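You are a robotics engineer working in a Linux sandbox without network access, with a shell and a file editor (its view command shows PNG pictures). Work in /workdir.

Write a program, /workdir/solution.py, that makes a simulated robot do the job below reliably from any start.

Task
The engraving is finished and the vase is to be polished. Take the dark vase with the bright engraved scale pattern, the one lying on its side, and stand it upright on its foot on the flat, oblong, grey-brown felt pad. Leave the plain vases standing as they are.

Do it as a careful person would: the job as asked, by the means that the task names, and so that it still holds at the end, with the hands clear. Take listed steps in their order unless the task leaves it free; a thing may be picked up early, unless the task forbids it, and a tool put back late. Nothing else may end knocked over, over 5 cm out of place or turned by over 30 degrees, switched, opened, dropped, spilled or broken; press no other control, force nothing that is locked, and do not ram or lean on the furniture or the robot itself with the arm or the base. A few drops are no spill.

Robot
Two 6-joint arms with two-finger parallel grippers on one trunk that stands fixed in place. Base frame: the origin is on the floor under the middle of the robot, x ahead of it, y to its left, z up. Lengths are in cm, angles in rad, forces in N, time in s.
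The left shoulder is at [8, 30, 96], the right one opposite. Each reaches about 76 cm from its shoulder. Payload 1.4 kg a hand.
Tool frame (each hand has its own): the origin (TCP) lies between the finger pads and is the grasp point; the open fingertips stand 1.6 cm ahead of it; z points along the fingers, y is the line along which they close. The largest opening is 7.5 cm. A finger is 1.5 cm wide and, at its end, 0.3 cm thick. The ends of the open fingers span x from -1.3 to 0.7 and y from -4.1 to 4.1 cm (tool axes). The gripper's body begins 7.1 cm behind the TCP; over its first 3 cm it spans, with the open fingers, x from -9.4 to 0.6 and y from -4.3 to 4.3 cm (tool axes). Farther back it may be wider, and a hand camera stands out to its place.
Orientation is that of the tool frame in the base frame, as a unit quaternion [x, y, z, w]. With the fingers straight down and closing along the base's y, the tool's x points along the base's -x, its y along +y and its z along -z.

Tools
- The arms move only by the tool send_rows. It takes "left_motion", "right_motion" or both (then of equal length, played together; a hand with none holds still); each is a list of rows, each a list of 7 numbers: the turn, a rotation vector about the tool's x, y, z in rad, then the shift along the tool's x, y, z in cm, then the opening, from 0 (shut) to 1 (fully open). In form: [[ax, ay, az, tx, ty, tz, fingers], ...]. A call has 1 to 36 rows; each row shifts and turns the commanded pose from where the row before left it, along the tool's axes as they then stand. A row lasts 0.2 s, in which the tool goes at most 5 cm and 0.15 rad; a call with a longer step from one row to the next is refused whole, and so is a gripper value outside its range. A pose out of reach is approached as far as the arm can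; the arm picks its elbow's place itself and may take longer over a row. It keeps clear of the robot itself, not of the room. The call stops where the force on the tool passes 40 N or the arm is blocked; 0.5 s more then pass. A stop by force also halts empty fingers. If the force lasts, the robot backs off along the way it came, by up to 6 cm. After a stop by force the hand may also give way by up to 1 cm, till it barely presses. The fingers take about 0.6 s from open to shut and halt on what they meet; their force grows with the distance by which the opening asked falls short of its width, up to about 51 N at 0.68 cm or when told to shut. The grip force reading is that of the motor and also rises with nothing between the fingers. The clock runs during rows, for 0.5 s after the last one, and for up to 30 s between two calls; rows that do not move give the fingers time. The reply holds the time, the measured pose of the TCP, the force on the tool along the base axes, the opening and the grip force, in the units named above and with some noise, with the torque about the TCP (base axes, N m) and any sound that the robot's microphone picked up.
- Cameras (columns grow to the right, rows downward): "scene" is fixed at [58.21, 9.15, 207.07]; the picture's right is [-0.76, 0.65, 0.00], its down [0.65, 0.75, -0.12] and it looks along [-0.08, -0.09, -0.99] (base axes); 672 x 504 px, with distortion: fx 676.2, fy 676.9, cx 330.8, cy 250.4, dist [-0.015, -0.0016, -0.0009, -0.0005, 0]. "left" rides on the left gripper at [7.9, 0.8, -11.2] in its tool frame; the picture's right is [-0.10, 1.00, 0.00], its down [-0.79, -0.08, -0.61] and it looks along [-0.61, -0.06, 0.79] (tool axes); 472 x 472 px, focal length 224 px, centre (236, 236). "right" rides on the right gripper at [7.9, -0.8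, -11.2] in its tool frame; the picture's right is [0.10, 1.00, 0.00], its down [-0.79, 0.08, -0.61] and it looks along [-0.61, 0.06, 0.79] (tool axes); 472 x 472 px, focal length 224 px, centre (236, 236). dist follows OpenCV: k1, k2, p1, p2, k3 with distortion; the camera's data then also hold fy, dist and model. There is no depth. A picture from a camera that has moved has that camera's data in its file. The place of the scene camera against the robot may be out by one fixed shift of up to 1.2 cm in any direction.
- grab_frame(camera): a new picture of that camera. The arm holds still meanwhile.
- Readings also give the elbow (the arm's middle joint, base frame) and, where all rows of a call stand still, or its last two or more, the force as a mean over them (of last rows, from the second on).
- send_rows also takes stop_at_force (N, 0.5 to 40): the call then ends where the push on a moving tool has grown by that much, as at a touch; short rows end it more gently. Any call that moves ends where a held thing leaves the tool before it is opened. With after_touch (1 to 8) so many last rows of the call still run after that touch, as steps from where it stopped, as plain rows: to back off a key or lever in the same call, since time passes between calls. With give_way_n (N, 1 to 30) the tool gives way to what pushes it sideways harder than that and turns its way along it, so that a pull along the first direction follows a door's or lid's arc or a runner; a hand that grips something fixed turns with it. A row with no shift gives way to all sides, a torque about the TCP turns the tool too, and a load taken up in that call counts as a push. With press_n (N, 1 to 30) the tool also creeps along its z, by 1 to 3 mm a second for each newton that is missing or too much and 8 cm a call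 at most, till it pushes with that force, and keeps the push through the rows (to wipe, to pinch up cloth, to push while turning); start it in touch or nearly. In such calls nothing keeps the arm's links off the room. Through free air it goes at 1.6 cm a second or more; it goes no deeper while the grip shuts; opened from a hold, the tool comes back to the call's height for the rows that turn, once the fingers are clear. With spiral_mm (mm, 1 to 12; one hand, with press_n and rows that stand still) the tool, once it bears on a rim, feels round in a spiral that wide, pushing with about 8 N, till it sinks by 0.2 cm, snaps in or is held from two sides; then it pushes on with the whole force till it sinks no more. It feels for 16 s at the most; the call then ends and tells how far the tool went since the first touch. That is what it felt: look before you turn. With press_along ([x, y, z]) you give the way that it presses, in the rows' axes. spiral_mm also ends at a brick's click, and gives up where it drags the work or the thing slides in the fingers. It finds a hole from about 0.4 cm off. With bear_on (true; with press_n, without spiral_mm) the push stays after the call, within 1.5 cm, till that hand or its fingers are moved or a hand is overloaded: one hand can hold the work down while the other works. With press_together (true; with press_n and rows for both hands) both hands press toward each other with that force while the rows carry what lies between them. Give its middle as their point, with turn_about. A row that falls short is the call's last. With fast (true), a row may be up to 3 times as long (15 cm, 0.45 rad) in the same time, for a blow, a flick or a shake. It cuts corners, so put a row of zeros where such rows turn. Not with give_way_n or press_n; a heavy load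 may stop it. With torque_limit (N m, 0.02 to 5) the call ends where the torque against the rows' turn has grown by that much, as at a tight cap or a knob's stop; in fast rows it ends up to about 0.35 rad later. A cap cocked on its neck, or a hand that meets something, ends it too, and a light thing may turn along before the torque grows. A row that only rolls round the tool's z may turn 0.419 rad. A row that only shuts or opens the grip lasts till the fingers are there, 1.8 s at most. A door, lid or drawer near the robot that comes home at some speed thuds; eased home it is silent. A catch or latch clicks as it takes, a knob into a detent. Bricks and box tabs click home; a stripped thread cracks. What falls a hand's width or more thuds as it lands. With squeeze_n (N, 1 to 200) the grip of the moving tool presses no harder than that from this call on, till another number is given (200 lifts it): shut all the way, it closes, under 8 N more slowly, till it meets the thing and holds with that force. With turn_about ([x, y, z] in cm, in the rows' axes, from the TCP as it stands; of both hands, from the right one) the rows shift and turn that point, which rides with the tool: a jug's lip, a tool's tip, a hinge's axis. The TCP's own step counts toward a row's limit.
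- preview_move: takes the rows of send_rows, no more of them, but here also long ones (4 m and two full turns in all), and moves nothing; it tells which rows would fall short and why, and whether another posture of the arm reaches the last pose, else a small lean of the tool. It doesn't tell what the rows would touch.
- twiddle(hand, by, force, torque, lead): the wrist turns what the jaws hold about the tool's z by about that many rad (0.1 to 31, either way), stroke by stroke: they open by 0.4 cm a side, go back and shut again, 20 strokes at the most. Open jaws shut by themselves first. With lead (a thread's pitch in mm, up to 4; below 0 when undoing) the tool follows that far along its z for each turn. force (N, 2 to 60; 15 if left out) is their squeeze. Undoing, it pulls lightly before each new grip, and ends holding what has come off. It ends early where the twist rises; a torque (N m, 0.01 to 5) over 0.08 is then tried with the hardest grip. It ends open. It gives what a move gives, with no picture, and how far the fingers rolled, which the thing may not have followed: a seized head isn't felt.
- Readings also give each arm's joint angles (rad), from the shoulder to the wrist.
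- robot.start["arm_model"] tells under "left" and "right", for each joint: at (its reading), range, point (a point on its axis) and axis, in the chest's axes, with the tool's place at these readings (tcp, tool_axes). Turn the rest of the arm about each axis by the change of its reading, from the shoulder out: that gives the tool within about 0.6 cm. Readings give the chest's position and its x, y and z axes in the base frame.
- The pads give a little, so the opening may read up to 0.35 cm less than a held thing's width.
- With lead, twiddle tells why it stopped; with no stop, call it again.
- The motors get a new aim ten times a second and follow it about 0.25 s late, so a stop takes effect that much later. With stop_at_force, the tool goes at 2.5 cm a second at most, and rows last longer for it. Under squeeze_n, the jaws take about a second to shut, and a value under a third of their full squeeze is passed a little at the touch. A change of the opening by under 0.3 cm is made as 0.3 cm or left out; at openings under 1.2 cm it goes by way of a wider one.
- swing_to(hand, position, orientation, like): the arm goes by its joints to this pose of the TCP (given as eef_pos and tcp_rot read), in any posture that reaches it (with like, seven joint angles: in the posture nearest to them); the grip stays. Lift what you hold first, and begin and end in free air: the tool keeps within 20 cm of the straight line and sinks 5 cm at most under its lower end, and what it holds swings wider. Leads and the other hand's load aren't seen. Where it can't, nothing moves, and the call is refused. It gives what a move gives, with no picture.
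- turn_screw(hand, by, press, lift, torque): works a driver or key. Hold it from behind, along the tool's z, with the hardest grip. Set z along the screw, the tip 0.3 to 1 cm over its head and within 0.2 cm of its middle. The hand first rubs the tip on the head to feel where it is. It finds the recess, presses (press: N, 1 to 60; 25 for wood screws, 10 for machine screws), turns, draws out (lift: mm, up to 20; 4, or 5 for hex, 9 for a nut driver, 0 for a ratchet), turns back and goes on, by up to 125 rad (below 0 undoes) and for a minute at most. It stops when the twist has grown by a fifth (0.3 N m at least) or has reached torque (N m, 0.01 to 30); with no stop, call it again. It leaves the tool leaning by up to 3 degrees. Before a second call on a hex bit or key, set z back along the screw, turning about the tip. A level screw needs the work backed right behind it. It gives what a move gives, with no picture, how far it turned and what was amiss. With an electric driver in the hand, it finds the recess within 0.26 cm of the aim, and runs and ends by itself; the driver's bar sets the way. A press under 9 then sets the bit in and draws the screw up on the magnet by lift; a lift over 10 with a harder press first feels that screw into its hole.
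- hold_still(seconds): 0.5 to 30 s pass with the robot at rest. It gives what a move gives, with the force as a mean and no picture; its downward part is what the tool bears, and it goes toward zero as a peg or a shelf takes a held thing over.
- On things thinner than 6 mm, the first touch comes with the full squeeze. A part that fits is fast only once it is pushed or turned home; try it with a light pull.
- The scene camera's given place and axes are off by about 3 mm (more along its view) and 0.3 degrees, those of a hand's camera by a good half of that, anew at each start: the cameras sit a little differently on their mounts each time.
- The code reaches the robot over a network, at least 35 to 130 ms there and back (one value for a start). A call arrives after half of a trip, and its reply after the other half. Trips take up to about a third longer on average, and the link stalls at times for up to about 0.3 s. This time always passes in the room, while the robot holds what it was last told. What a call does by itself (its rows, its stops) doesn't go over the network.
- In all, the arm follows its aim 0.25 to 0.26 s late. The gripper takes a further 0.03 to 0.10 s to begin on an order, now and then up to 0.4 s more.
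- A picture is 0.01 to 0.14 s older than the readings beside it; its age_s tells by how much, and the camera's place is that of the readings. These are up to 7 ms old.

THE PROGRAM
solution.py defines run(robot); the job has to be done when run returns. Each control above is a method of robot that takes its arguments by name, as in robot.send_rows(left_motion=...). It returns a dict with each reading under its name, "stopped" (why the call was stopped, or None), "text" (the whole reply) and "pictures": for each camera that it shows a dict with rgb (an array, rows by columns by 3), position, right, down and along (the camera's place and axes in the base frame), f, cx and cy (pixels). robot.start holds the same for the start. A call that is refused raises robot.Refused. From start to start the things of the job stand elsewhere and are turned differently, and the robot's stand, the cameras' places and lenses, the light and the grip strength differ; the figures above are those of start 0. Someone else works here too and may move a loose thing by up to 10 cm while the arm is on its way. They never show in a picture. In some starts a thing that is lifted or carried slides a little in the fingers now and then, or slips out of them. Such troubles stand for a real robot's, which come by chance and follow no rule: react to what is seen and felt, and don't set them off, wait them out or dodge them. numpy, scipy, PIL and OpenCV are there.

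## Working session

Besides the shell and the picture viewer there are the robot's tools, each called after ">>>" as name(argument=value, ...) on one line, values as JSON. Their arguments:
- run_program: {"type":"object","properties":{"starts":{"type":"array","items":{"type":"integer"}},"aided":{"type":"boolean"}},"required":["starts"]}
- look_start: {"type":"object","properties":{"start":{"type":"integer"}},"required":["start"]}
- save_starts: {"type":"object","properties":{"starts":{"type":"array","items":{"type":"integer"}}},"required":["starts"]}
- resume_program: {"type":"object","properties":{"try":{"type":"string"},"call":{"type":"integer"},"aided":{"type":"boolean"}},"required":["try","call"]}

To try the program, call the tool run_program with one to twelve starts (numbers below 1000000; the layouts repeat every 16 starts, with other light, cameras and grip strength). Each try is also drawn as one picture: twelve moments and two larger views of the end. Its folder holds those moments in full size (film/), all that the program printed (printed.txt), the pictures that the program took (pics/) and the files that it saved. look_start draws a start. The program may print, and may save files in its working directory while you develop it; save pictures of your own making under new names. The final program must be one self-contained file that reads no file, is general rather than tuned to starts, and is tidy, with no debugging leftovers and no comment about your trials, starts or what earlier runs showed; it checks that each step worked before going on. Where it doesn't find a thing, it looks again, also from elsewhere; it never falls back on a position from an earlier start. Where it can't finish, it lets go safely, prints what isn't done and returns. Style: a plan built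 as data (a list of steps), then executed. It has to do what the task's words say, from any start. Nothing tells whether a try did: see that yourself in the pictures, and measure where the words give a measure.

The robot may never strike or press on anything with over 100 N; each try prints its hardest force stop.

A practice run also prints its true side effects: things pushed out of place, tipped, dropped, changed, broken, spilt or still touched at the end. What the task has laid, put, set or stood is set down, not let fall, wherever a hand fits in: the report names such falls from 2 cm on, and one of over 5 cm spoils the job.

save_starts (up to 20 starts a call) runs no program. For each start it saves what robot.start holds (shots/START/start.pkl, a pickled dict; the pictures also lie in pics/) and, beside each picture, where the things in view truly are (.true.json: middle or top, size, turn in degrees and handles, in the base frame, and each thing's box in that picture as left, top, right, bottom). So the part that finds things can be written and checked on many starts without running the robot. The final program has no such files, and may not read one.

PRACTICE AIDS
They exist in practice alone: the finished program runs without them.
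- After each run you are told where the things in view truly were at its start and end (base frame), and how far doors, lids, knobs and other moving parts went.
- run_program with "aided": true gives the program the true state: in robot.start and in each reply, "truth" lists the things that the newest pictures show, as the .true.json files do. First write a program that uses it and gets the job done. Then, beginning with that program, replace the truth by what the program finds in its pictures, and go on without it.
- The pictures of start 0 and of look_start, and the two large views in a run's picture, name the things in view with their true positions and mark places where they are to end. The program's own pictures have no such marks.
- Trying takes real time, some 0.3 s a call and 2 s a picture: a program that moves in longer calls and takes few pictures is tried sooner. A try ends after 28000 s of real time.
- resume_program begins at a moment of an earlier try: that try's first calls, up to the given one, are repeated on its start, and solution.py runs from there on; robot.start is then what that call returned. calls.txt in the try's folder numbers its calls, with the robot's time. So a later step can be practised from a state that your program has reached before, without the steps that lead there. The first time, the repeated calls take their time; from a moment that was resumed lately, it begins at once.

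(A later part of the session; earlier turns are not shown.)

View /workdir/pics/a.png

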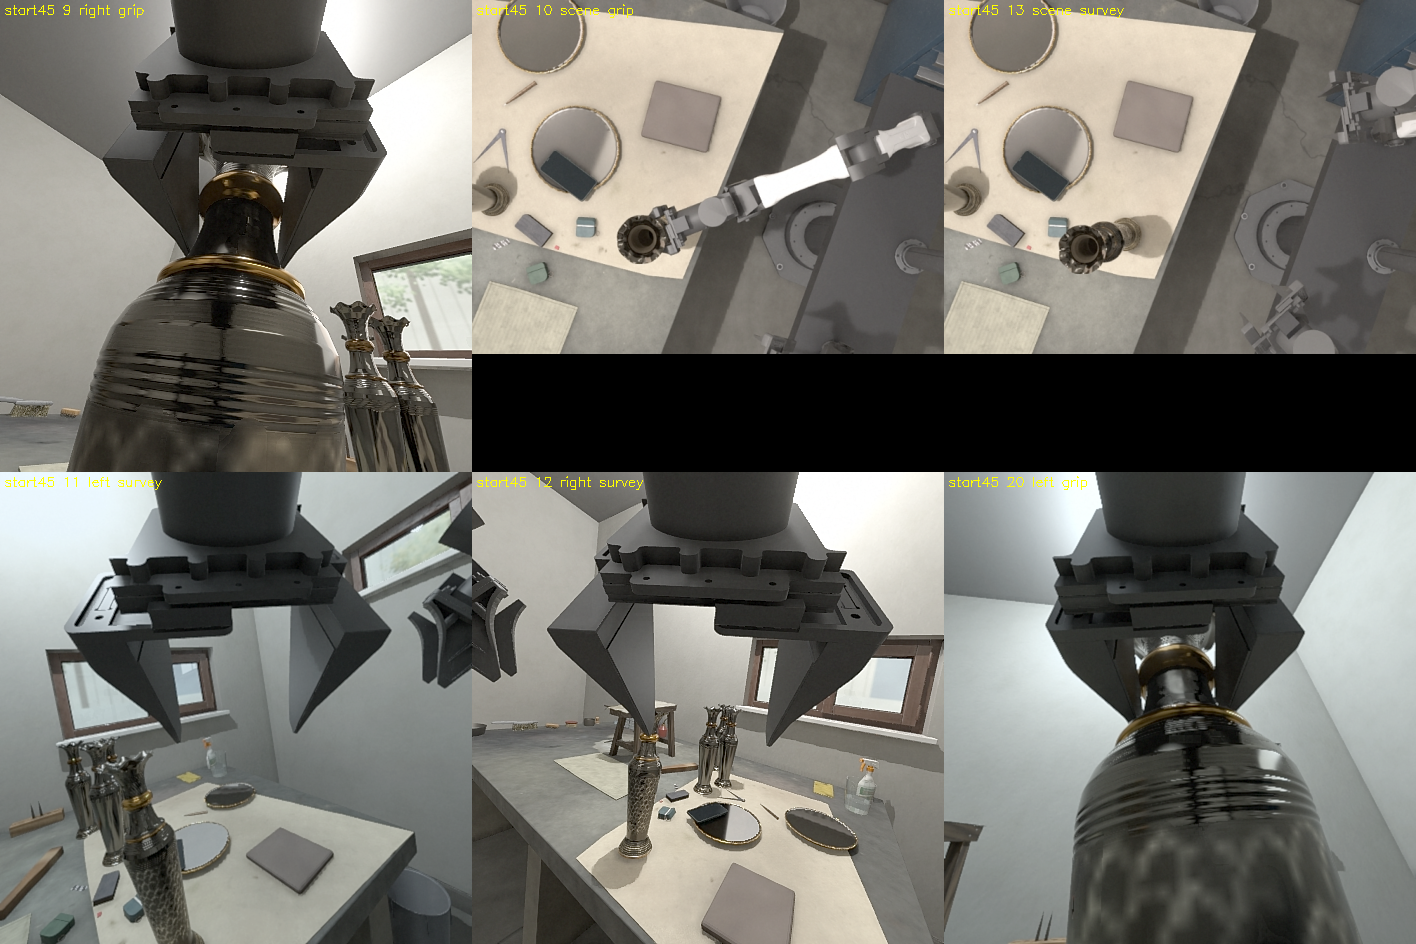

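```bash
cd /workdir/src && ls -la && cat build.sh && cat a_head.py && cat d_job.py
```

```text
total 108
drwxr-xr-x 2 agent agent  4096 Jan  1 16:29 .
drwxr-xr-x 8 agent agent  4096 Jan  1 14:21 ..
-rw-r--r-- 1 agent agent  3541 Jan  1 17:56 a_head.py
-rw-r--r-- 1 agent agent 14956 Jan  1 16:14 b_vision.py
-rwxr-xr-x 1 agent agent   292 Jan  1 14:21 build.sh
-rw-r--r-- 1 agent agent  7812 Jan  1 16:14 c_arm.py
-rw-r--r-- 1 agent agent 41113 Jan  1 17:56 clean.py
-rw-r--r-- 1 agent agent 14804 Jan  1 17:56 d_job.py
-rw-r--r-- 1 agent agent  3853 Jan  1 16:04 z_debug.py
-rw-r--r-- 1 agent agent  1131 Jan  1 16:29 z_fake.py
#!/bin/bash
cd /workdir/src
cat a_head.py b_vision.py c_arm.py d_job.py > /workdir/src/clean.py
if [ "$1" = clean ]; then cp clean.py ../solution.py; else cat clean.py z_debug.py > ../solution.py; fi
python -c "import ast;ast.parse(open('/workdir/solution.py').read())"; wc -l ../solution.py
"""Stands the engraved vase upright on the felt pad.

The vase is taken by its neck, under the gold bead, with a level hand. The hand's camera guides the
reach and watches the hold; the scene camera guides the vase to the middle of the pad. Where no single
arm reaches both places, the vase is set down on free cloth between them and the other hand goes on.
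Only a standing vase is picked up; with one that lies on its side the job is reported as not done.
Lengths are in cm, angles in rad, forces in N.
"""
from collections import namedtuple

import cv2
import numpy as np
from scipy.spatial.transform import Rotation as Rot

UP = np.array([0.0, 0.0, 1.0])

# The workplace.
TABLE_Z = 72.1
WORK_MIDDLE = np.array([64.0, 0.0, TABLE_Z])
PAD_SIZE = np.array([19.2, 16.4, 1.9])

# The vase as a body of revolution: (height over its sole, radius).
PROFILE = np.array([
    (0.0, 4.64), (0.5, 4.55), (1.5, 4.08), (2.5, 3.53), (3.5, 2.94), (4.2, 2.86), (8.0, 3.27), (12.0, 3.66),
    (16.0, 4.08), (19.8, 4.5), (22.3, 4.8), (23.1, 4.79), (23.8, 4.66), (24.4, 4.37), (25.0, 3.95), (25.57, 3.58),
    (25.64, 3.74), (25.83, 3.8), (26.02, 3.74), (26.09, 3.55), (26.4, 3.15), (27.25, 2.55), (28.4, 2.29),
    (29.6, 2.12), (30.73, 2.12), (30.83, 2.39), (31.13, 2.53), (31.57, 2.6), (32.16, 2.6), (32.6, 2.53),
    (32.9, 2.39), (33.0, 1.98), (34.2, 2.03), (35.4, 2.09), (36.4, 2.28), (37.4, 2.59), (38.4, 3.26), (39.5, 4.7)])
RING = (25.57, 26.09)               # heights of the gold ring on the shoulder
BEAD = (30.73, 33.0)                # heights of the gold bead on the neck
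ENGRAVING = (14.4, 21.1)            # heights at which scales show from every side
THROAT, LIP = (38.6, 2.8), (39.6, 4.8)
FOOT_RADIUS = PROFILE[0, 1]
GRIP_HEIGHT = 28.6
NECK_WIDTHS = (3.5, 6.2)
WEIGHT = 8.7

# The arms.
STIFFNESS = np.array([80.0, 80.0, 80.0, 10.0, 10.0, 10.0])          # N m / rad
FRICTION = np.array([0.003, 0.012, 0.008, 0.010, 0.004, 0.004])     # by which a moving joint trails its aim
LEAST_ELBOW = 0.42
FLEX = 0.022                        # by which the vase's weight tips the hand beyond what is read
REACH = 71.5                        # from an arm's upright axis, with room for the readings' errors
FULL_OPENING = 7.5

# The job.
LIFT = 4.6                          # of the foot over the table while it is carried
LEG = 5.0                           # the farthest that it is carried between two looks
CENTRED = 1.8                       # the farthest that the foot may end from the pad's middle
ROUNDS = 8

Vase = namedtuple("Vase", "foot axis score")
Pad = namedtuple("Pad", "middle axes score")
Step = namedtuple("Step", "name action args")


class Trouble(Exception):
    """A step has not worked out."""


def unit(v):
    return v / np.linalg.norm(v, axis=-1, keepdims=True)


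def turned(rotvec):
    return Rot.from_rotvec(rotvec).as_matrix()


def apart(a, b):
    """The level distance between two places."""
    return np.linalg.norm((a - b)[..., :2], axis=-1)


def beside(pad, place):
    """How far a place lies outside the pad's outline; below 0 within it."""
    over = np.abs((place - pad.middle) @ pad.axes.T) - PAD_SIZE[:2] / 2
    return np.linalg.norm(np.maximum(over, 0), axis=-1) + np.minimum(over.max(-1), 0)


def tool_axes(heading, pitch=0.0, roll=0.0):
    """A hand that points along heading, pitched down and rolled, with its camera underneath."""
    level = np.array([[0.0, 0.0, 1.0], [0.0, 1.0, 0.0], [-1.0, 0.0, 0.0]])
    return turned(heading * UP) @ level @ turned([0, pitch, 0]) @ turned([0, 0, roll])


# ---------------------------------------------------------------------------------------------- the job

class Job:
    """The steps, and what is known between them.

    The arms' readings are off by centimetres. So foot, pad and goal are kept as the scene camera sees
    them, the vase in hand by the working arm's readings, and offset leads from the one to the other.
    """

    def __init__(self, robot):
        self.robot = robot
        self.arms = [Arm(robot, side) for side in ("left", "right")]
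        self.trusted_reach = REACH
        self.foot = self.pad = self.clutter = None
        self.arm = None         # the arm that is at work near the vase
        self.vase = None        # the vase as that hand last saw it
        self.held = None        # the same in the tool's axes, while it is gripped
        self.plumb = None       # turns the vase's axis, as the hand sees it, to agree with the readings
        self.ground = None      # the table's height by the readings
        self.offset = None      # distance and heading by the readings, less those by the scene camera

    def scene(self):
        return View(self.robot.grab_frame(camera="scene")["pictures"]["scene"])

    # Finding and planning.

    def survey(self):
        """Finds the engraved vase and the pad, with the arms turned another way each time that one is missed."""
        missing = "no engraved vase is seen standing"
        for outward in (0.0, 0.5, -0.25, 1.0):
            for arm in self.arms:
                arm.park(arm.polar(WORK_MIDDLE)[1] + outward * np.sign(arm.base[1]))
            sightings = []
            for view in [arm.look() for arm in self.arms]:
                vase = best_fit(fit for fit in find_vases(view, WORK_MIDDLE, 45) if engraved(view, fit))
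                sightings += [(view, vase)] if vase else []
            if sightings:
                missing = "the felt pad is not seen"
                sightings.sort(key=lambda sighting: -sighting[1].score)
                if self.locate_by_scene(sightings[0][1]) or any(self.locate_by_hand(*s) for s in sightings):
                    return
        raise Trouble(missing)

    def locate_by_scene(self, vase):
        view = self.scene()
        self.clutter = clutter_map(view)
        pad = find_pad(view, WORK_MIDDLE + PAD_SIZE[2] * UP, 36)
        self.foot = spot_vase(view, np.r_[vase.foot[:2], TABLE_Z], 10)
        if pad.score < 0.33 or self.foot is None:
            return False
        self.note_pad(pad)
        if beside(self.pad, self.foot) < FOOT_RADIUS / 2:
            self.foot = spot_vase(view, np.r_[self.foot[:2], self.pad.middle[2]], 5)
        return self.foot is not None

    def locate_by_hand(self, view, vase):
        level_with_foot = WORK_MIDDLE + UP * ((vase.foot - WORK_MIDDLE) @ vase.axis) / vase.axis[2]
        pad, z = find_pad(view, level_with_foot + PAD_SIZE[2] * UP, 36, vase.axis), TABLE_Z
        if beside(pad, vase.foot) < FOOT_RADIUS / 2:
            pad, z = find_pad(view, level_with_foot, 36, vase.axis), TABLE_Z + PAD_SIZE[2]
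        self.pad = pad._replace(middle=np.r_[pad.middle[:2], TABLE_Z + PAD_SIZE[2]])
        self.foot = np.r_[vase.foot[:2], z]
        return pad.score > 0.33

    def note_pad(self, pad):
        """Keeps the clearest sighting of the pad, unless it has moved since."""
        if not self.pad or pad.score > self.pad.score or apart(pad.middle, self.pad.middle) > 1.5:
            self.pad = pad

    def done(self):
        return apart(self.foot, self.pad.middle) < CENTRED

    def plan(self):
        """The steps that take the vase to the pad, or as far toward it as one arm can."""
        able = [arm for arm in self.arms if apart(self.foot, arm.base) < self.trusted_reach]
        if able:
            arm = min(able, key=lambda a: max(apart(self.foot, a.base), apart(self.pad.middle, a.base)))
        else:
            arm = min(self.arms, key=lambda a: apart(self.foot, a.base))
        return [
            Step("face the vase", self.face, (arm,)),
            Step("reach round the neck", self.reach, ()),
            Step("grip the neck", self.grip, ()),
            Step("lift the vase", self.lift, ()),
            Step("carry the vase", self.carry, ()),
        ] + self.way_out(True)

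    def way_out(self, holding):
        """The steps that leave the vase standing and the hand clear."""
        steps = [
            Step("set the vase down", self.set_down, ()),
            Step("let go", self.let_go, ()),
            Step("draw the hand back", self.withdraw, ()),
        ]
        return steps if holding else steps[1:]

    # Taking hold.

    def before_neck(self, back):
        """The pose that is so far short of the neck, on a curve that rises and looks down as it leads away."""
        neck = self.vase.foot + GRIP_HEIGHT * self.vase.axis
        heading = self.arm.polar(neck)[1]
        rot = tool_axes(heading, min(0.028 * back, 0.5), -np.arcsin(self.vase.axis @ tool_axes(heading)[:, 1]))
        return neck - back * rot[:, 2], rot

    def sight(self):
        """Looks for the vase with the working hand's camera, where it last was and round about."""
        for _ in range(2):
            view = self.arm.look()
            vase = best_fit([follow_vase(view, self.vase.foot, self.vase.axis),
                             *find_vases(view, self.vase.foot, 18, self.vase.axis)])
            if vase:
                self.vase = vase
                return True
        return False

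    def face(self, arm):
        for other in self.arms:
            if other is not arm:
                other.park(0.0)
        self.arm, self.vase = arm, Vase(self.foot, UP, 0.0)
        arm.swing(*self.before_neck(27))

    def reach(self):
        """Closes in by short moves, each aimed by a new picture, and draws back if the neck is not straight ahead."""
        arm = self.arm
        for _ in range(16):
            if not self.sight():
                raise Trouble("the vase is lost from sight")
            neck = self.vase.foot + GRIP_HEIGHT * self.vase.axis
            low, aside, ahead = (neck - arm.pos) @ arm.rot
            if max(abs(low), abs(ahead)) < 0.5 and abs(aside) < 0.35:
                return
            if ahead < 14 and apart(neck, arm.base) > arm.farthest(neck[2] + LIFT) + 1.5:
                self.trusted_reach -= 3
                raise Trouble(f"it is too far for the {arm.side} arm")
            if ahead < 7 and (abs(aside) > 1.0 or abs(low) > 2.0):
                arm.settle(arm.pos - (9 - ahead) * arm.rot[:, 2], arm.rot)
            elif abs(aside) > 2.5 and ahead < 20:
                arm.settle(*self.before_neck(ahead))
            else:
                back = max([0] + [stage for stage in (4.5, 8, 12, 18) if stage < ahead - 1.5])
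                arm.settle(*self.before_neck(back), within=0.3 + 0.05 * back)
        raise Trouble("the hand does not come to rest round it")

    def grip(self):
        arm = self.arm
        arm.fingers(0.0)
        self.check_hold()
        if not self.well_held():
            raise Trouble("it is not well between the fingers")
        self.plumb = turned(np.cross(self.held.axis, UP @ arm.rot))
        self.ground = self.sole()[2] - (self.foot[2] - TABLE_Z)
        self.offset = np.zeros(2)
        self.watch()

    # Holding.

    def check_hold(self):
        """Feels that the neck is between the fingers, and sees how it sits there now."""
        arm = self.arm
        if not NECK_WIDTHS[0] < arm.width < NECK_WIDTHS[1]:
            raise Trouble("the fingers do not hold the neck")
        if self.held:
            self.vase = Vase(arm.pos + arm.rot @ self.held.foot, arm.rot @ self.held.axis, 0.0)
        self.sight()
        self.held = Vase((self.vase.foot - arm.pos) @ arm.rot, self.vase.axis @ arm.rot, self.vase.score)
        if arm.load and not self.well_held():       # from over the bead its lean shows poorly: believe half of it
            self.plumb = turned(np.cross(self.hanging(arm.load)[1], UP @ arm.rot) / 2) @ self.plumb

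    def well_held(self):
        """Whether the pads are on the middle of the neck and have not slid over the bead."""
        foot, axis, _ = self.held
        return -foot @ axis < BEAD[1] - 0.5 and np.linalg.norm(np.cross(foot, axis)) < 1.4

    def hanging(self, load):
        """The held vase's foot and axis in the tool's axes as they are read under this load."""
        foot, axis, _ = self.held
        height, true_axis = -foot @ axis, turned([0, FLEX * load / WEIGHT, 0]) @ self.plumb @ axis
        return foot + height * (axis - true_axis), true_axis

    def sole(self):
        """Where the held vase has its foot, by the readings."""
        return self.arm.pos + self.arm.rot @ self.hanging(self.arm.load)[0]

    def tilt(self):
        return np.linalg.norm(np.cross(self.arm.rot @ self.hanging(self.arm.load)[1], UP))

    def holding(self, place, load=WEIGHT):
        """The pose that has the vase upright with its foot at the place."""
        foot, axis = self.hanging(load)
        level = tool_axes(self.arm.polar(place)[1])
        rot = level @ turned(np.cross(axis, UP @ level))
        return place - rot @ foot, rot

    def by_scene(self, place):
        return self.arm.place(*self.arm.polar(place) - self.offset, place[2] - self.ground + TABLE_Z)

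    def watch(self):
        """Sees with the scene camera where the pad and the held vase are now."""
        view, sole = self.scene(), self.sole()
        pad = find_pad(view, self.pad.middle, 13)
        if pad.score > 0.2:
            self.note_pad(pad)
        foot = spot_vase(view, self.by_scene(sole), 5)
        if foot is not None:
            self.offset = self.arm.polar(sole) - self.arm.polar(foot)
        self.foot = self.by_scene(sole)

    # Lifting and carrying.

    def lift(self):
        arm = self.arm
        arm.move(arm.pos, arm.rot, load=WEIGHT - 1, trim=False)
        self.keep_up()
        if arm.borne() < WEIGHT / 2:
            raise Trouble("the arm does not bear it")

    def keep_up(self):
        """Brings the vase upright to carrying height, anew whenever it has slid or swivelled in the fingers."""
        for _ in range(5):
            sole = self.sole()
            if not self.well_held() and beside(self.pad, self.by_scene(sole)) > FOOT_RADIUS + 1.5:
                raise Trouble("it has slipped and needs a new grip")
            if sole[2] > self.ground + LIFT - 0.7 and self.tilt() < 0.05:
                return
            self.arm.settle(*self.holding(np.r_[sole[:2], self.ground + LIFT]), load=WEIGHT, stride=0.6)
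            self.check_hold()
        if self.sole()[2] < self.ground + PAD_SIZE[2] + 1:
            raise Trouble("it does not come up")

    def goal(self):
        """The pad's middle if the working arm reaches it, else bare cloth that the other arm reaches too."""
        arm, other = sorted(self.arms, key=lambda a: a is not self.arm)
        reach = arm.farthest(self.ground + LIFT + arm.pos[2] - self.sole()[2]) - self.offset[0]
        distance, heading = arm.polar(self.pad.middle)
        if distance < reach + (1.0 if beside(self.pad, self.foot) > FOOT_RADIUS + 3 else 6.0):
            return arm.place(min(distance, reach), heading, self.pad.middle[2])
        places, clutter = self.clutter
        free = (apart(places, arm.base) < reach - 1) & (apart(places, other.base) < self.trusted_reach - 2)
        free &= (beside(self.pad, places) > FOOT_RADIUS + 4) & (clutter < 0.3)
        if not free.any():
            raise Trouble("the pad is out of reach, and there is no free place to change hands")
        cost = clutter + 0.004 * apart(places, self.pad.middle) + 0.005 * apart(places, self.foot)
        return places[free][cost[free].argmin()]

    def carry(self):
        """Goes in short legs, low over the table, and checks the hold and the goal after each."""
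        arm = self.arm
        for _ in range(24):
            sole = self.sole()
            way = arm.place(*arm.polar(self.goal()) + self.offset, sole[2]) - sole
            if np.linalg.norm(way) < 0.8:
                return
            stop = sole + way / np.ceil(np.linalg.norm(way) / LEG)
            arm.settle(*self.holding(np.r_[stop[:2], self.ground + LIFT]), within=0.6)
            self.check_hold()
            self.keep_up()
            self.watch()
        raise Trouble("it does not arrive")

    # Putting down.

    def set_down(self):
        """Lowers the vase till it sinks no more, and only then gives off its weight."""
        arm, place, stalls = self.arm, self.sole(), 0
        for _ in range(10):
            place[2] = self.sole()[2] - 1.0
            arm.move(*self.holding(place, arm.load), stride=0.4)
            stalls = stalls + 1 if self.sole()[2] > place[2] + 0.6 else 0
            if stalls == 2:
                break
        place[2] = self.sole()[2]
        arm.move(*self.holding(place, 0.0), load=0.0, trim=False)
        if abs(arm.borne()) > 2.5:
            raise Trouble("it does not stand by itself")

    def let_go(self):
        arm, self.held = self.arm, None
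        arm.relax()
        for opening in (min(1.0, (arm.width + 0.5) / FULL_OPENING), 1.0):
            arm.fingers(opening)
        if arm.width < FULL_OPENING - 0.5:
            raise Trouble("the fingers do not open")

    def withdraw(self):
        arm = self.arm
        arm.move(arm.pos - 8 * arm.rot[:, 2] + UP, arm.rot @ turned([0, 0.12, 0]), stride=0.8)
        distance, heading = arm.polar(arm.pos)
        arm.move(arm.place(max(distance - 12, 25), heading, 114), tool_axes(heading, 0.5), stride=2.5)
        self.arm = None

    def recovery(self):
        """After trouble: the steps that get the working hand safely away."""
        if not self.arm:
            return []
        return self.way_out(self.held and self.arm.load > 0 and self.arm.width > NECK_WIDTHS[0])


def execute(robot, plan, keep_going=False):
    """Runs the steps in turn; tells whether all of them worked."""
    worked = True
    for step in plan:
        try:
            step.action(*step.args)
        except (Trouble, robot.Refused) as trouble:
            print(f"Could not {step.name}: {trouble}.")
            worked = False
            if not keep_going:
                break
    return worked


def run(robot):
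    job = Job(robot)
    look = [Step("find the vase and the pad", job.survey, ())]
    for rounds_left in range(ROUNDS, -1, -1):
        if not execute(robot, look):
            break
        if job.done():
            print("The engraved vase stands upright on the felt pad.")
            return
        if rounds_left and not execute(robot, job.plan()):
            execute(robot, job.recovery(), keep_going=True)
    print("Not done: the engraved vase is not seen standing on the middle of the felt pad.")
```

```bash
cd /workdir/src && cat c_arm.py
```

```text
# ---------------------------------------------------------------------------------------------- moving

class Arm:
    """One arm. Its joints are soft, so their aims lead the wanted pose by the load's sag and the friction."""

    def __init__(self, robot, side):
        self.robot, self.side = robot, side
        model, chest = robot.start["arm_model"][side], np.array(robot.start["chest position"])
        self.used = np.linalg.norm(model["axis"], axis=1) > 0.5
        self.zero, self.limits, points, axes = (np.array(model[k])[self.used] for k in ("at", "range", "point", "axis"))
        self.points, self.axes = points + chest, unit(axes)
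        self.limits[2, 0] = LEAST_ELBOW
        self.tool = np.array(model["tcp"]) + chest, Rot.from_matrix(np.transpose(model["tool_axes"])).as_matrix()
        self.base = self.points[0] * [1, 1, 0]
        self.load, self.opening = 0.0, 1.0
        self.read(robot.start)
        self.aim = self.joints

    def read(self, reply):
        self.pos = np.array(reply[self.side + "_eef_pos"])
        self.rot = Rot.from_quat(reply[self.side + "_tcp_rot"]).as_matrix()
        self.width = reply[self.side + "_gripper_width"]
        self.joints = self.solve(self.pos, self.rot, np.array(reply[self.side + "_joint angles"])[self.used])

    def forward(self, joints):
        """The tool's place, its axes and the Jacobian."""
        rot, shift, points, axes = np.eye(3), np.zeros(3), [], []
        for point, axis, turn in zip(self.points, self.axes, turned(self.axes * (joints - self.zero)[:, None])):
            points.append(rot @ point + shift)
            axes.append(rot @ axis)
            shift, rot = shift + rot @ (point - turn @ point), rot @ turn
        pos = rot @ self.tool[0] + shift
        return pos, rot @ self.tool[1], np.c_[np.cross(axes, pos - points), axes].T

    def solve(self, pos, rot, joints):
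        """The joints, near the given ones, that bring the tool closest to the pose."""
        scale = np.array([1, 1, 1, 30, 30, 30])
        for _ in range(40):
            at, axes, jacobian = self.forward(joints)
            miss = scale * np.r_[pos - at, Rot.from_matrix(rot @ axes.T).as_rotvec()]
            effect = scale[:, None] * jacobian
            for _ in range(2):
                step = np.linalg.solve(effect.T @ effect + 0.5 * np.eye(6), effect.T @ miss)
                effect[:, np.where(step < 0, joints <= self.limits[:, 0], joints >= self.limits[:, 1])] = 0
            joints = np.clip(joints + step / max(1, np.abs(step).max() / 0.3), *self.limits.T)
            if np.abs(step).max() < 1e-5:
                break
        return joints

    def farthest(self, z):
        """How far from its upright axis the arm takes a level hand at this height, with the elbow still bent."""
        for distance in np.arange(77, 60, -0.25):
            if self.solve(self.place(distance, 0.0, z), tool_axes(0.0), self.zero)[2] > LEAST_ELBOW + 0.18:
                break
        return distance

    def sag(self, joints):
        """How far each newton on the tool bends the joints."""
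        return self.forward(joints)[2][2] / 100 / STIFFNESS

    def borne(self):
        """The weight on the tool, from how far the joints hang under their aims."""
        sag = self.sag(self.joints) / FRICTION
        return sag @ ((self.aim - self.joints) / FRICTION) / (sag @ sag)

    def polar(self, place):
        """The distance and the heading of a place from the arm's upright axis."""
        return np.array([apart(place, self.base), np.arctan2(*(place - self.base)[1::-1])])

    def place(self, distance, heading, z):
        return self.base + [distance * np.cos(heading), distance * np.sin(heading), z]

    def swing(self, pos, rot):
        """Takes the empty hand through free air."""
        joints, like = self.solve(pos, rot, self.zero), np.zeros(len(self.used))
        pos, rot, _ = self.forward(joints)
        like[self.used] = joints
        reply = self.robot.swing_to(hand=self.side, position=pos.tolist(), like=like.tolist(),
                                    orientation=Rot.from_matrix(rot).as_quat().tolist())
        self.aim, self.load = joints, 0.0
        self.take(reply)

    def park(self, heading):
        """Draws the hand in and up, to where its camera overlooks the table."""
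        self.swing(self.place(25, heading, 120), tool_axes(heading, 0.7))

    def move(self, pos, rot, load=None, stride=1.2, trim=True):
        """Goes straight to a pose, easing in and out, and meanwhile takes up or gives off load."""
        loads = self.load, self.load if load is None else load
        turn = Rot.from_matrix(self.rot.T @ rot).as_rotvec()
        count = 2 + int(max(np.linalg.norm(pos - self.pos) / stride, np.linalg.norm(turn) / 0.04, np.ptp(loads)))
        strain = self.aim - self.joints - self.load * self.sag(self.joints)
        drag = np.clip(strain, -FRICTION, FRICTION)
        joints, aims, rest = self.joints, [], strain - drag
        for share in (1 - np.cos(np.pi * np.arange(1, count + 1) / count)) / 2:
            step = self.solve(self.pos + share * (pos - self.pos), self.rot @ turned(share * turn), joints) - joints
            joints, drag = joints + step, np.clip(drag + 6 * step, -FRICTION, FRICTION)
            sag = self.sag(joints) * np.interp(share, (0, 1), loads)
            aims.append(joints + sag + drag + rest * (1 if trim else 1 - share))
        self.load = loads[1]
        self.send(aims)

    def settle(self, pos, rot, within=0.4, **how):
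        """Moves, and makes up for what the arm falls short, unless something shifts between the fingers."""
        width = self.width
        for _ in range(3):
            self.move(pos, rot, **how)
            if np.linalg.norm(self.pos - pos) < within or abs(self.width - width) > 0.15:
                break

    def relax(self):
        """Aims at where the arm is, so that it neither lifts nor pushes."""
        self.load = 0.0
        self.send([(self.aim + self.joints) / 2, self.joints])

    def fingers(self, opening):
        self.opening = opening
        self.send([self.aim] * 3)

    def send(self, aims):
        rows, (pos, rot, _) = [], self.forward(self.aim)
        for aim in aims:
            aim = np.clip(aim, *self.limits.T)
            parts = 1 + int(np.abs(aim - self.aim).sum() / 0.14 + np.linalg.norm(self.forward(aim)[0] - pos) / 9)
            for between in np.linspace(self.aim, aim, parts + 1)[1:]:
                to, axes, _ = self.forward(between)
                rows.append([*Rot.from_matrix(rot.T @ axes).as_rotvec(), *rot.T @ (to - pos), self.opening])
                pos, rot = to, axes
            self.aim = aim
        rows.append([0.0] * 6 + [self.opening])
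        for first in range(0, len(rows), 36):
            self.take(self.robot.send_rows(**{self.side + "_motion": np.array(rows[first:first + 36]).tolist()}))

    def take(self, reply):
        self.read(reply)
        if reply["stopped"]:
            if reply[self.side + "_wrist_force"][2] > -WEIGHT / 2:
                self.load = 0.0
            self.aim = self.joints + self.load * self.sag(self.joints)
            raise Trouble(f"the {self.side} arm was stopped ({reply['stopped']})")

    def look(self):
        """What the hand's camera shows beside the gripper itself."""
        finger = np.array([(0.8, -0.15, 1.8), (-0.7, -0.15, 1.8), (0.8, 0.45, 1.8), (0.8, 1.2, -1.0),
                           (0.8, -0.15, -6.5), (-8.5, -0.15, -6.5), (0.8, 2.4, -6.5)]) + [0, self.width / 2, 0]
        body = np.array([(x, y, z) for x in (0.6, -9.4) for y in (-6.2, 6.2) for z in (-6.6, -13)])
        solids = [self.pos + solid @ self.rot.T for solid in (finger, finger * [1, -1, 1], body)]
        return View(self.robot.grab_frame(camera=self.side)["pictures"][self.side], solids)
```

```bash
cd /workdir/src && cat b_vision.py; cat z_debug.py
```

```text
# ---------------------------------------------------------------------------------------------- seeing

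class View:
    """A picture with its camera. Pixels that the given convex solids hide count as not seen."""

    def __init__(self, picture, solids=()):
        self.pos = np.array(picture["position"], float)
        self.axes = Rot.from_matrix(np.column_stack([picture[k] for k in ("right", "down", "along")])).as_matrix()
        self.focal = np.array([picture["f"], picture.get("fy", picture["f"])], float)
        self.centre = np.array([picture["cx"], picture["cy"]], float) - 0.5
        self.dist = np.array(picture.get("dist", np.zeros(5)), float)
        self.rgb = np.asarray(picture["rgb"], np.float32)
        soft = cv2.GaussianBlur(self.rgb, (0, 0), 0.7)
        r, g, b = np.moveaxis(soft, 2, 0)
        gold = (r + g - 2 * b) / (r + g + 2 * b + 40)
        self.gold = gold - np.median(gold)
        self.shade = np.sqrt(soft.mean(2) / 255)
        self.seen = np.ones(gold.shape, np.float32)
        for solid in solids:
            corners = self.project(solid).clip(-2000, 2000).round().astype(np.int32)
            cv2.fillConvexPoly(self.seen, cv2.convexHull(corners), 0)

    def project(self, points):
        c = (points - self.pos) @ self.axes
        depth = np.maximum(c[..., 2], 1e-3)
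        x, y = c[..., 0] / depth, c[..., 1] / depth
        k1, k2, p1, p2, k3 = self.dist
        s = np.minimum(x * x + y * y, 2.0)
        k = 1 + s * (k1 + s * (k2 + s * k3))
        bent = [x * k + 2 * p1 * x * y + p2 * (s + 2 * x * x), y * k + p1 * (s + 2 * y * y) + 2 * p2 * x * y]
        return np.stack(bent, -1) * self.focal + self.centre

    def rays(self, pixels):
        flat = ((np.asarray(pixels, float) - self.centre) / self.focal).reshape(-1, 1, 2)
        xy = cv2.undistortPoints(flat, np.eye(3), self.dist)[:, 0]
        return unit(np.c_[xy, np.ones(len(xy))] @ self.axes.T)

    def at_height(self, point, z):
        """The place at height z that shows at the same pixel as the point."""
        return self.pos + (point - self.pos) * (z - self.pos[2]) / (point[2] - self.pos[2])


def sample(image, pixels):
    return cv2.remap(image, *np.moveaxis(pixels, 2, 0).astype(np.float32), cv2.INTER_LINEAR)


def shifted(image, dx, dy):
    return cv2.warpAffine(image, np.float32([[1, 0, -dx], [0, 1, -dy]]), image.shape[::-1])


def grid(middle, axes, half, cell):
    steps = np.arange(-round(half / cell), round(half / cell) + 1) * cell
    return middle + steps[None, :, None] * axes[0] + steps[:, None, None] * axes[1]


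def radius(height):
    return np.interp(height, *PROFILE.T, left=0.0, right=0.0)


def slope(height):
    return (np.interp(height + 0.12, *PROFILE.T) - np.interp(height - 0.12, *PROFILE.T)) / 0.24


def surface(height, phi):
    """Points on the vase in its own axes, with the directions up and round its wall."""
    r, k, c, s = radius(height), slope(height), np.cos(phi), np.sin(phi)
    return (np.stack([r * c, r * s, height + 0 * c], -1), np.stack([k * c, k * s, 1 + 0 * c], -1),
            np.stack([-s, c, 0 * c], -1))


def facing(foot, axis, eye):
    """The vase's own axes as rows, the first toward the eye."""
    side = unit(np.cross(axis, eye - foot))
    return np.array([np.cross(side, axis), side, axis])


def outline(foot, axis, eye):
    """Points of the vase's visible edges, each with its tangent, its way outward and whether it borders gold."""
    frame = facing(foot, axis, eye)
    eye = frame @ (eye - foot)

    def in_sight(p, margin):
        q = p[..., None, :] + unit(eye - p)[..., None, :] * np.linspace(0.3, 14, 28)[:, None]
        return (np.hypot(q[..., 0], q[..., 1]) > radius(q[..., 2]) - margin).all(-1)

    parts = []
    h = np.r_[0.3:3.4:0.6, 4.5:20:0.8, 20:25.5:0.5, 27:30.5:0.4, 33.5:37.6:0.4, 31.2:32.7:0.24, np.mean(RING)]
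    cos = (radius(h) + slope(h) * (eye[2] - h)) / eye[0]
    h, cos = h[np.abs(cos) < 0.97], cos[np.abs(cos) < 0.97]
    gold = ((h > BEAD[0]) & (h < BEAD[1])) | ((h > RING[0]) & (h < RING[1]))
    for side in (-1, 1):
        p, up, _ = surface(h, side * np.arccos(cos))
        parts.append([a[in_sight(p, 0.04)] for a in (p, up, p * [1, 1, 0], gold)])
    phi = np.linspace(-1.1, 1.1, 13)
    for band in (RING, BEAD):
        p, up, around = surface(*np.meshgrid(np.linspace(*band, 25), phi))
        shown = ((np.cross(around, up) * (eye - p)).sum(-1) > 0) & in_sight(p, 0.02)
        rows = np.flatnonzero(shown.any(1))
        for way, border in ((-UP, shown.argmax(1)), (UP, 24 - shown[:, ::-1].argmax(1))):
            at = rows, border[rows]
            parts.append([p[at], around[at], np.tile(way, (len(rows), 1)), np.ones(len(rows), bool)])
    if eye[2] > 0:
        p, _, around = surface(0 * phi, phi)
        parts.append([p, around, p * [1, 1, 0] - UP, np.zeros(len(p), bool)])
    p, tangent, out, gold = (np.concatenate(a) for a in zip(*parts))
    return foot + p @ frame, tangent @ frame, out @ frame, gold


def search_edges(view, points, tangent, out, gold, reach):
    """Looks across each expected edge: gives its normal, how far off and how clearly it shows, and if it is in view."""
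    pixels = view.project(points)
    along = unit(view.project(points + 0.01 * tangent) - pixels)
    normal = along[:, ::-1] * [1, -1]
    normal *= np.sign(((view.project(points + 0.01 * out) - pixels) * normal).sum(1))[:, None]
    step = max(0.5, reach / 12)
    offsets = np.arange(-int(reach / step) - 1, int(reach / step) + 2) * step
    line = pixels[:, None] + offsets[:, None] * normal[:, None]
    gap = max(1.0, step) * normal[:, None]

    def rise(image):
        lines = [line + k * along[:, None] for k in (-1.5, 0, 1.5)]
        return np.mean([sample(image, at + gap) - sample(image, at - gap) for at in lines], 0)

    lighter = rise(view.shade)
    strength = np.where(gold[:, None], -rise(view.gold) / 0.12, np.maximum(lighter, -0.4 * lighter) / 0.10)
    strength *= np.minimum(sample(view.seen, line + 2 * gap), sample(view.seen, line - 2 * gap)) > 0.99
    seen = sample(view.seen, pixels[:, None] + np.array([[-3.0], [0.0], [3.0]]) * normal[:, None]).min(1) > 0.99
    peak = np.zeros_like(strength, bool)
    peak[:, 1:-1] = (strength[:, 1:-1] >= strength[:, :-2]) & (strength[:, 1:-1] > strength[:, 2:])
    rank = np.where(peak, np.tanh(strength) * np.exp(-(offsets / reach) ** 2), 0)
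    best = np.clip(rank.argmax(1), 1, len(offsets) - 2)
    left, mid, right = (strength[np.arange(len(best)), best + k] for k in (-1, 0, 1))
    shift = offsets[best] + step * np.clip(0.5 * (right - left) / np.maximum(2 * mid - left - right, 1e-6), -0.5, 0.5)
    return normal, shift, np.where(seen & (rank.max(1) > 0.15), np.tanh(mid), 0), seen


def fit_vase(view, foot, axis, reaches=(12, 8, 6, 4, 3, 2.5, 2, 2)):
    """Draws a guess of the vase onto its edges in the picture. The score, up to 2, tells how many of them fit."""
    guessed_axis = axis
    prior = np.diag([0.05, 0.05, 0.05, 400, 400])
    for reach in reaches:
        points, tangent, out, gold = outline(foot, axis, view.pos)
        if len(points) < 20:
            return Vase(foot, axis, 0.0)
        normal, shift, weight, seen = search_edges(view, points, tangent, out, gold, reach)
        neck = foot + GRIP_HEIGHT * axis
        turns = facing(foot, axis, view.pos)[:2]
        moves = [*np.eye(3), *(np.cross(t, points - neck) for t in turns)]
        pixels = view.project(points)
        effect = np.stack([((view.project(points + 1e-3 * m) - pixels) * normal).sum(1) / 1e-3 for m in moves], 1)
        pull = np.r_[0, 0, 0, turns @ np.cross(axis, guessed_axis)]
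        step = np.zeros(5)
        for scale in np.array([1, 0.6, 0.4, 0.3, 0.3]) * reach:
            w = weight / (1 + ((shift - effect @ step) / scale) ** 2) ** 2
            step = np.linalg.solve(effect.T @ (w[:, None] * effect) + prior, effect.T @ (w * shift) + prior @ pull)
        axis = turned(step[3:] @ turns) @ axis
        foot = neck + step[:3] - GRIP_HEIGHT * axis
    hit = (weight > 0.4) & (np.abs(shift - effect @ step) < 1.2)
    return Vase(foot, axis, sum((hit & kind).sum() / max((seen & kind).sum(), 16) for kind in (gold, ~gold)))


def refine_vase(view, vase):
    """Tries the fit again from nearer, farther and tipped guesses, since its outline hardly tells these apart."""
    for _ in range(3):
        bead = vase.foot + np.mean(BEAD) * vase.axis
        fits = []
        for scale, tip in ((-0.14, 0), (-0.06, 0), (0.06, 0), (0.14, 0), (0, -0.07), (0, 0.07)):
            axis = unit(vase.axis + tip * unit(bead - view.pos))
            fits.append(fit_vase(view, bead + scale * (bead - view.pos) - np.mean(BEAD) * axis, axis))
        best = max(fits, key=lambda fit: fit.score)
        if best.score < vase.score + 0.03:
            break
        vase = best
    return vase


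def find_vases(view, near, within, axis=UP):
    """Fits a standing vase to each gold patch that could be its bead."""
    _, labels, stats, _ = cv2.connectedComponentsWithStats(((view.gold > 0.2) & (view.seen > 0)).astype(np.uint8))
    fits = []
    for label in np.flatnonzero(stats[1:, cv2.CC_STAT_AREA] >= 30) + 1:
        rays = view.rays(np.argwhere(labels == label)[:, ::-1])
        sight = unit(rays.mean(0))
        spread = np.ptp(rays @ unit(np.cross(axis, sight)))
        foot = view.pos + sight * 2 * radius(np.mean(BEAD)) / max(spread, 1e-3) - np.mean(BEAD) * axis
        if apart(foot, near) < within + 10 and abs(foot[2] - near[2]) < 14:
            fits.append(refine_vase(view, fit_vase(view, foot, axis)))
    return [fit for fit in fits if apart(fit.foot, near) < within]


def follow_vase(view, foot, axis):
    """Fits the vase from guesses round the place where it is expected, and lower down in case it has slid."""
    _, side, up = facing(foot, axis, view.pos)
    best = Vase(foot, axis, 0.0)
    for across, sunk in [(0, 0), (0, 1), (0, -1), (1, 0), (-1, 0)] + [(0, sunk) for sunk in range(2, 9)]:
        fit = fit_vase(view, foot + across * side - sunk * up, axis, (16, 12, 9, 6, 4, 3, 3))
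        best = max(best, fit, key=lambda vase: vase.score)
        if best.score > 1.4:
            break
    return refine_vase(view, best)


def best_fit(fits):
    return max((fit for fit in fits if fit.score > 1.0), key=lambda fit: fit.score, default=None)


def engraved(view, vase):
    """Whether light and dark alternate closely up the vase's belly; a plain vase shows only upright streaks."""
    points = surface(*np.meshgrid(np.arange(*ENGRAVING, 0.2), np.linspace(-1, 1, 41)))[0]
    pixels = view.project(vase.foot + points @ facing(vase.foot, vase.axis, view.pos))
    level = np.where(sample(view.seen, pixels) > 0.99, np.log(sample(view.shade, pixels) + 0.05), np.nan)
    ripple = np.abs(2 * level[:, 3:-3] - level[:, :-6] - level[:, 6:])
    return np.isfinite(ripple).mean() > 0.3 and np.nanmean(ripple) > 0.048


def find_mouth(view, near, half, cell=0.2):
    """The standing vase by its mouth, the foot sought in a level square round near; gives a score and the foot."""
    feet = grid(near, np.eye(3), half + 6, cell)
    score = 0
    for (height, r), sign, gap, contrast, share in ((THROAT, -1, 0.25, 0.12, 0.6), (LIP, 1, 0.5, 0.3, 0.4)):
        pixels = view.project(feet + height * UP)
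        level = 2 * np.log(sample(view.shade, pixels) + 0.02)
        seen = np.floor(sample(view.seen, pixels) + 0.01)
        for angle in np.linspace(0, 2 * np.pi, 32, endpoint=False):
            way = np.array([np.cos(angle), np.sin(angle)]) / cell
            rise = shifted(level, *way * (r + gap)) - shifted(level, *way * (r - gap))
            score = score + share / 32 * np.tanh(sign * rise / contrast) * shifted(seen, *way * (r + gap + 0.2))
    score[apart(feet, near) > half] = 0
    at = np.unravel_index(score.argmax(), score.shape)
    return score[at], feet[at]


def spot_vase(view, near, within):
    """The upright vase's foot, at the height of near: by its outline from aslant, by its mouth from above."""
    if unit(view.pos - near)[2] < 0.9:
        vase = best_fit([follow_vase(view, near, UP)] + find_vases(view, near, 2 * within))
        if vase and apart(view.at_height(vase.foot, near[2]), near) < within:
            return view.at_height(vase.foot, near[2])
    score, foot = find_mouth(view, near, within)
    return foot if score > 0.5 else None


def against_cloth(view, places):
    """The picture's logarithmic colours, less those of the light cloth that covers most of these places."""
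    colour = np.log(cv2.GaussianBlur(view.rgb, (0, 0), 1.2) + 2)
    shown = sample(colour, view.project(places)).reshape(-1, 3)
    shown = shown[shown.sum(1) >= np.percentile(shown.sum(1), 80)]
    return colour - np.median(shown, 0)


def find_pad(view, near, half, up=UP, cell=0.4):
    """The best grey-brown oblong of the pad's size with its top in the plane through near."""
    def plane(angle):
        across = unit(np.cross(up, [np.cos(angle), np.sin(angle), 0]))
        axes = np.array([np.cross(across, up), across])
        return axes, grid(near, axes, half + 11, cell)

    r, g, b = np.moveaxis(against_cloth(view, plane(0)[1]), 2, 0)
    felt = np.exp(-((g + 0.6) / 0.55) ** 4 - ((r - b) / 0.16) ** 2) * np.clip(((r + b) / 2 - g) / 0.03, 0, 1)
    felt *= view.seen
    level = np.where(view.seen > 0, 2 * np.log(view.shade + 0.02), -9).astype(np.float32)
    best = Pad(near, plane(0)[0], 0.0)
    for angle in np.radians(np.arange(0, 180, 3)):
        axes, top = plane(angle)
        pixels = view.project(top)
        inside, upper = sample(felt, pixels), sample(level, pixels)
        lower = sample(level, view.project(top - PAD_SIZE[2] * up))
        score = 0
        for k, sign in ((0, -1), (0, 1), (1, -1), (1, 1)):
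            way = sign * np.eye(2)[k]
            beyond = np.where((view.pos - top) @ (way @ axes) > 0, shifted(lower, *way * 2), shifted(upper, *way * 2))
            edge = np.tanh(np.maximum(beyond - shifted(upper, *-way * 1.5), 0) / 0.35) * shifted(inside, *-way * 3)
            length = [1, 1]
            length[1 - k] = int((PAD_SIZE[1 - k] - 1) / cell) | 1
            score = score + shifted(cv2.blur(edge, length), *way * PAD_SIZE[k] / 2 / cell) / 4
        score = cv2.GaussianBlur(score, (0, 0), 1) * (apart(top, near) < half)
        at = np.unravel_index(score.argmax(), score.shape)
        if score[at] > best.score:
            best = Pad(top[at], axes, score[at])
    return best


def clutter_map(view, cell=0.5):
    """Places on the table, and for each how much of a disc a little wider than the foot is not bare cloth."""
    places = grid(WORK_MIDDLE, np.eye(3), 32, cell)
    r, g, b = np.moveaxis(against_cloth(view, places), 2, 0)
    cloth = np.exp(-(g / 0.8) ** 4 - ((r - b) / 0.2) ** 4)
    disc = cv2.getStructuringElement(cv2.MORPH_ELLIPSE, (int(14 / cell) | 1,) * 2).astype(np.float32)
    return places, 1 - cv2.filter2D(sample(cloth, view.project(places)), -1, disc / disc.sum())




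# ======================= development wrapper =======================
import pickle, time, traceback
np.set_printoptions(precision=2, suppress=True, linewidth=200)
_LOG = []; _ST = dict(t=0.0, truth=None)
import builtins
_F = open('debug.txt', 'w')
def _print(*a): builtins.print(*a, file=_F, flush=True)
def print(*a): builtins.print(*a); _print('>>>', *a)
class _Proxy:
    def __init__(s, r): s._r = r; s.start = r.start; s.Refused = r.Refused; s.last = dict(r.start)
    def __getattr__(s, n):
        f = getattr(s._r, n)
        def g(**k):
            r = f(**k)
            if 't' in r: _ST['t'] = r['t']
            if r.get('truth'):
                for t in r['truth']:
                    if t['name'] == 'engraved vase': _ST['truth'] = t
                    if t['name'] == 'felt pad': _ST['pad'] = t
            s.last.update({a: b for a, b in r.items() if a not in ('pictures', 'truth')})
            if n == 'grab_frame':
                _LOG.append((k['camera'], dict(s.last), r['pictures'][k['camera']], r.get('truth'), _ST.get('step')))
                t = _ST['truth']
                if r.get('truth') and t: _print('      pic', len(_LOG) - 1, k['camera'], 'TRUE', t['centre'], 'tilt', t['tilt'], 'z', t['foot_top_z'][0], 'pad', _ST.get('pad', {}).get('centre'))
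                else: _print('      pic', len(_LOG) - 1, k['camera'])
            else:
                extra = [l for l in r['text'].split('\n') if l and not l.startswith(('t:', 'left_', 'right_', 'chest')) and 'allow' not in l]
                if extra or r.get('stopped'): _print('      !!', n, r.get('stopped'), extra)
            return r
        return g
def _wrap(name, show):
    f = globals()[name]
    def g(*a, **k):
        r = f(*a, **k); show(r, *a, **k); return r
    globals()[name] = g
_wrap('find_pad', lambda r, *a, **k: _print('      pad %.2f' % r.score, r.middle))
_wrap('find_mouth', lambda r, v, near, *a, **k: _print('      mouth %.2f' % r[0], r[1], 'near', near))
_wrap('spot_vase', lambda r, *a, **k: _print('      spot', r))
_bf = best_fit
def best_fit(fits):
    fits = list(fits); r = _bf(fits)
    _print('      fit', None if r is None else ('%.2f' % r.score, r.foot, r.axis), np.array(sorted([f.score for f in fits])[::-1][:4])); return r
def _meth(cls, name, before=None, after=None):
    f = getattr(cls, name)
    def g(s, *a, **k):
        if before: before(s, *a, **k)
        r = f(s, *a, **k)
        if after: after(s, r, *a, **k)
        return r
    setattr(cls, name, g)
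def _moved(s, r, pos, rot, *a, **k):
    _print('    t%.1f %s to' % (_ST['t'], s.side[0]), pos, 'r %.1f' % s.polar(pos)[0], 'err', s.pos - pos, 'rot', np.degrees(Rot.from_matrix(rot.T @ s.rot).as_rotvec()).round(1),
          'strain', (1000 * (s.aim - s.joints - s.load * s.sag(s.joints))).round().astype(int), 'load %.1f borne %.1f w %.2f' % (s.load, s.borne(), s.width), 'elb %.2f/%.2f' % (s.joints[2], s.robot.last[s.side + '_joint angles'][3]))
_meth(Arm, 'move', after=_moved); _meth(Arm, 'swing', after=_moved)
_meth(Arm, 'fingers', after=lambda s, r, o: _print('    fingers %.2f' % o, s.width, s.pos))
def _held(s, r):
    h = s.held
    if h: _print('      held h %.2f' % -(h.foot @ h.axis), 'neck', h.foot - (h.foot @ h.axis) * h.axis, 'axis', np.degrees(h.axis[1:]))
_meth(Job, 'check_hold', after=_held)
_meth(Job, 'goal', after=lambda s, r: _print('      dest', r, 'offset', s.offset, 'foot', s.foot))
for _n in ('survey', 'face', 'reach', 'grip', 'lift', 'carry', 'set_down', 'let_go', 'withdraw'):
    _meth(Job, _n, before=lambda s, *a, _n=_n: (_print('==', _n), _ST.update(step=_n)))
_run = run
def run(robot):
    try: _run(_Proxy(robot))
    except Exception: print(traceback.format_exc())
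    finally:
        _print('cpu %.1f t %.1f' % (time.process_time(), _ST['t']))
        pickle.dump((robot.start, _LOG), open('log.pkl', 'wb'))
```

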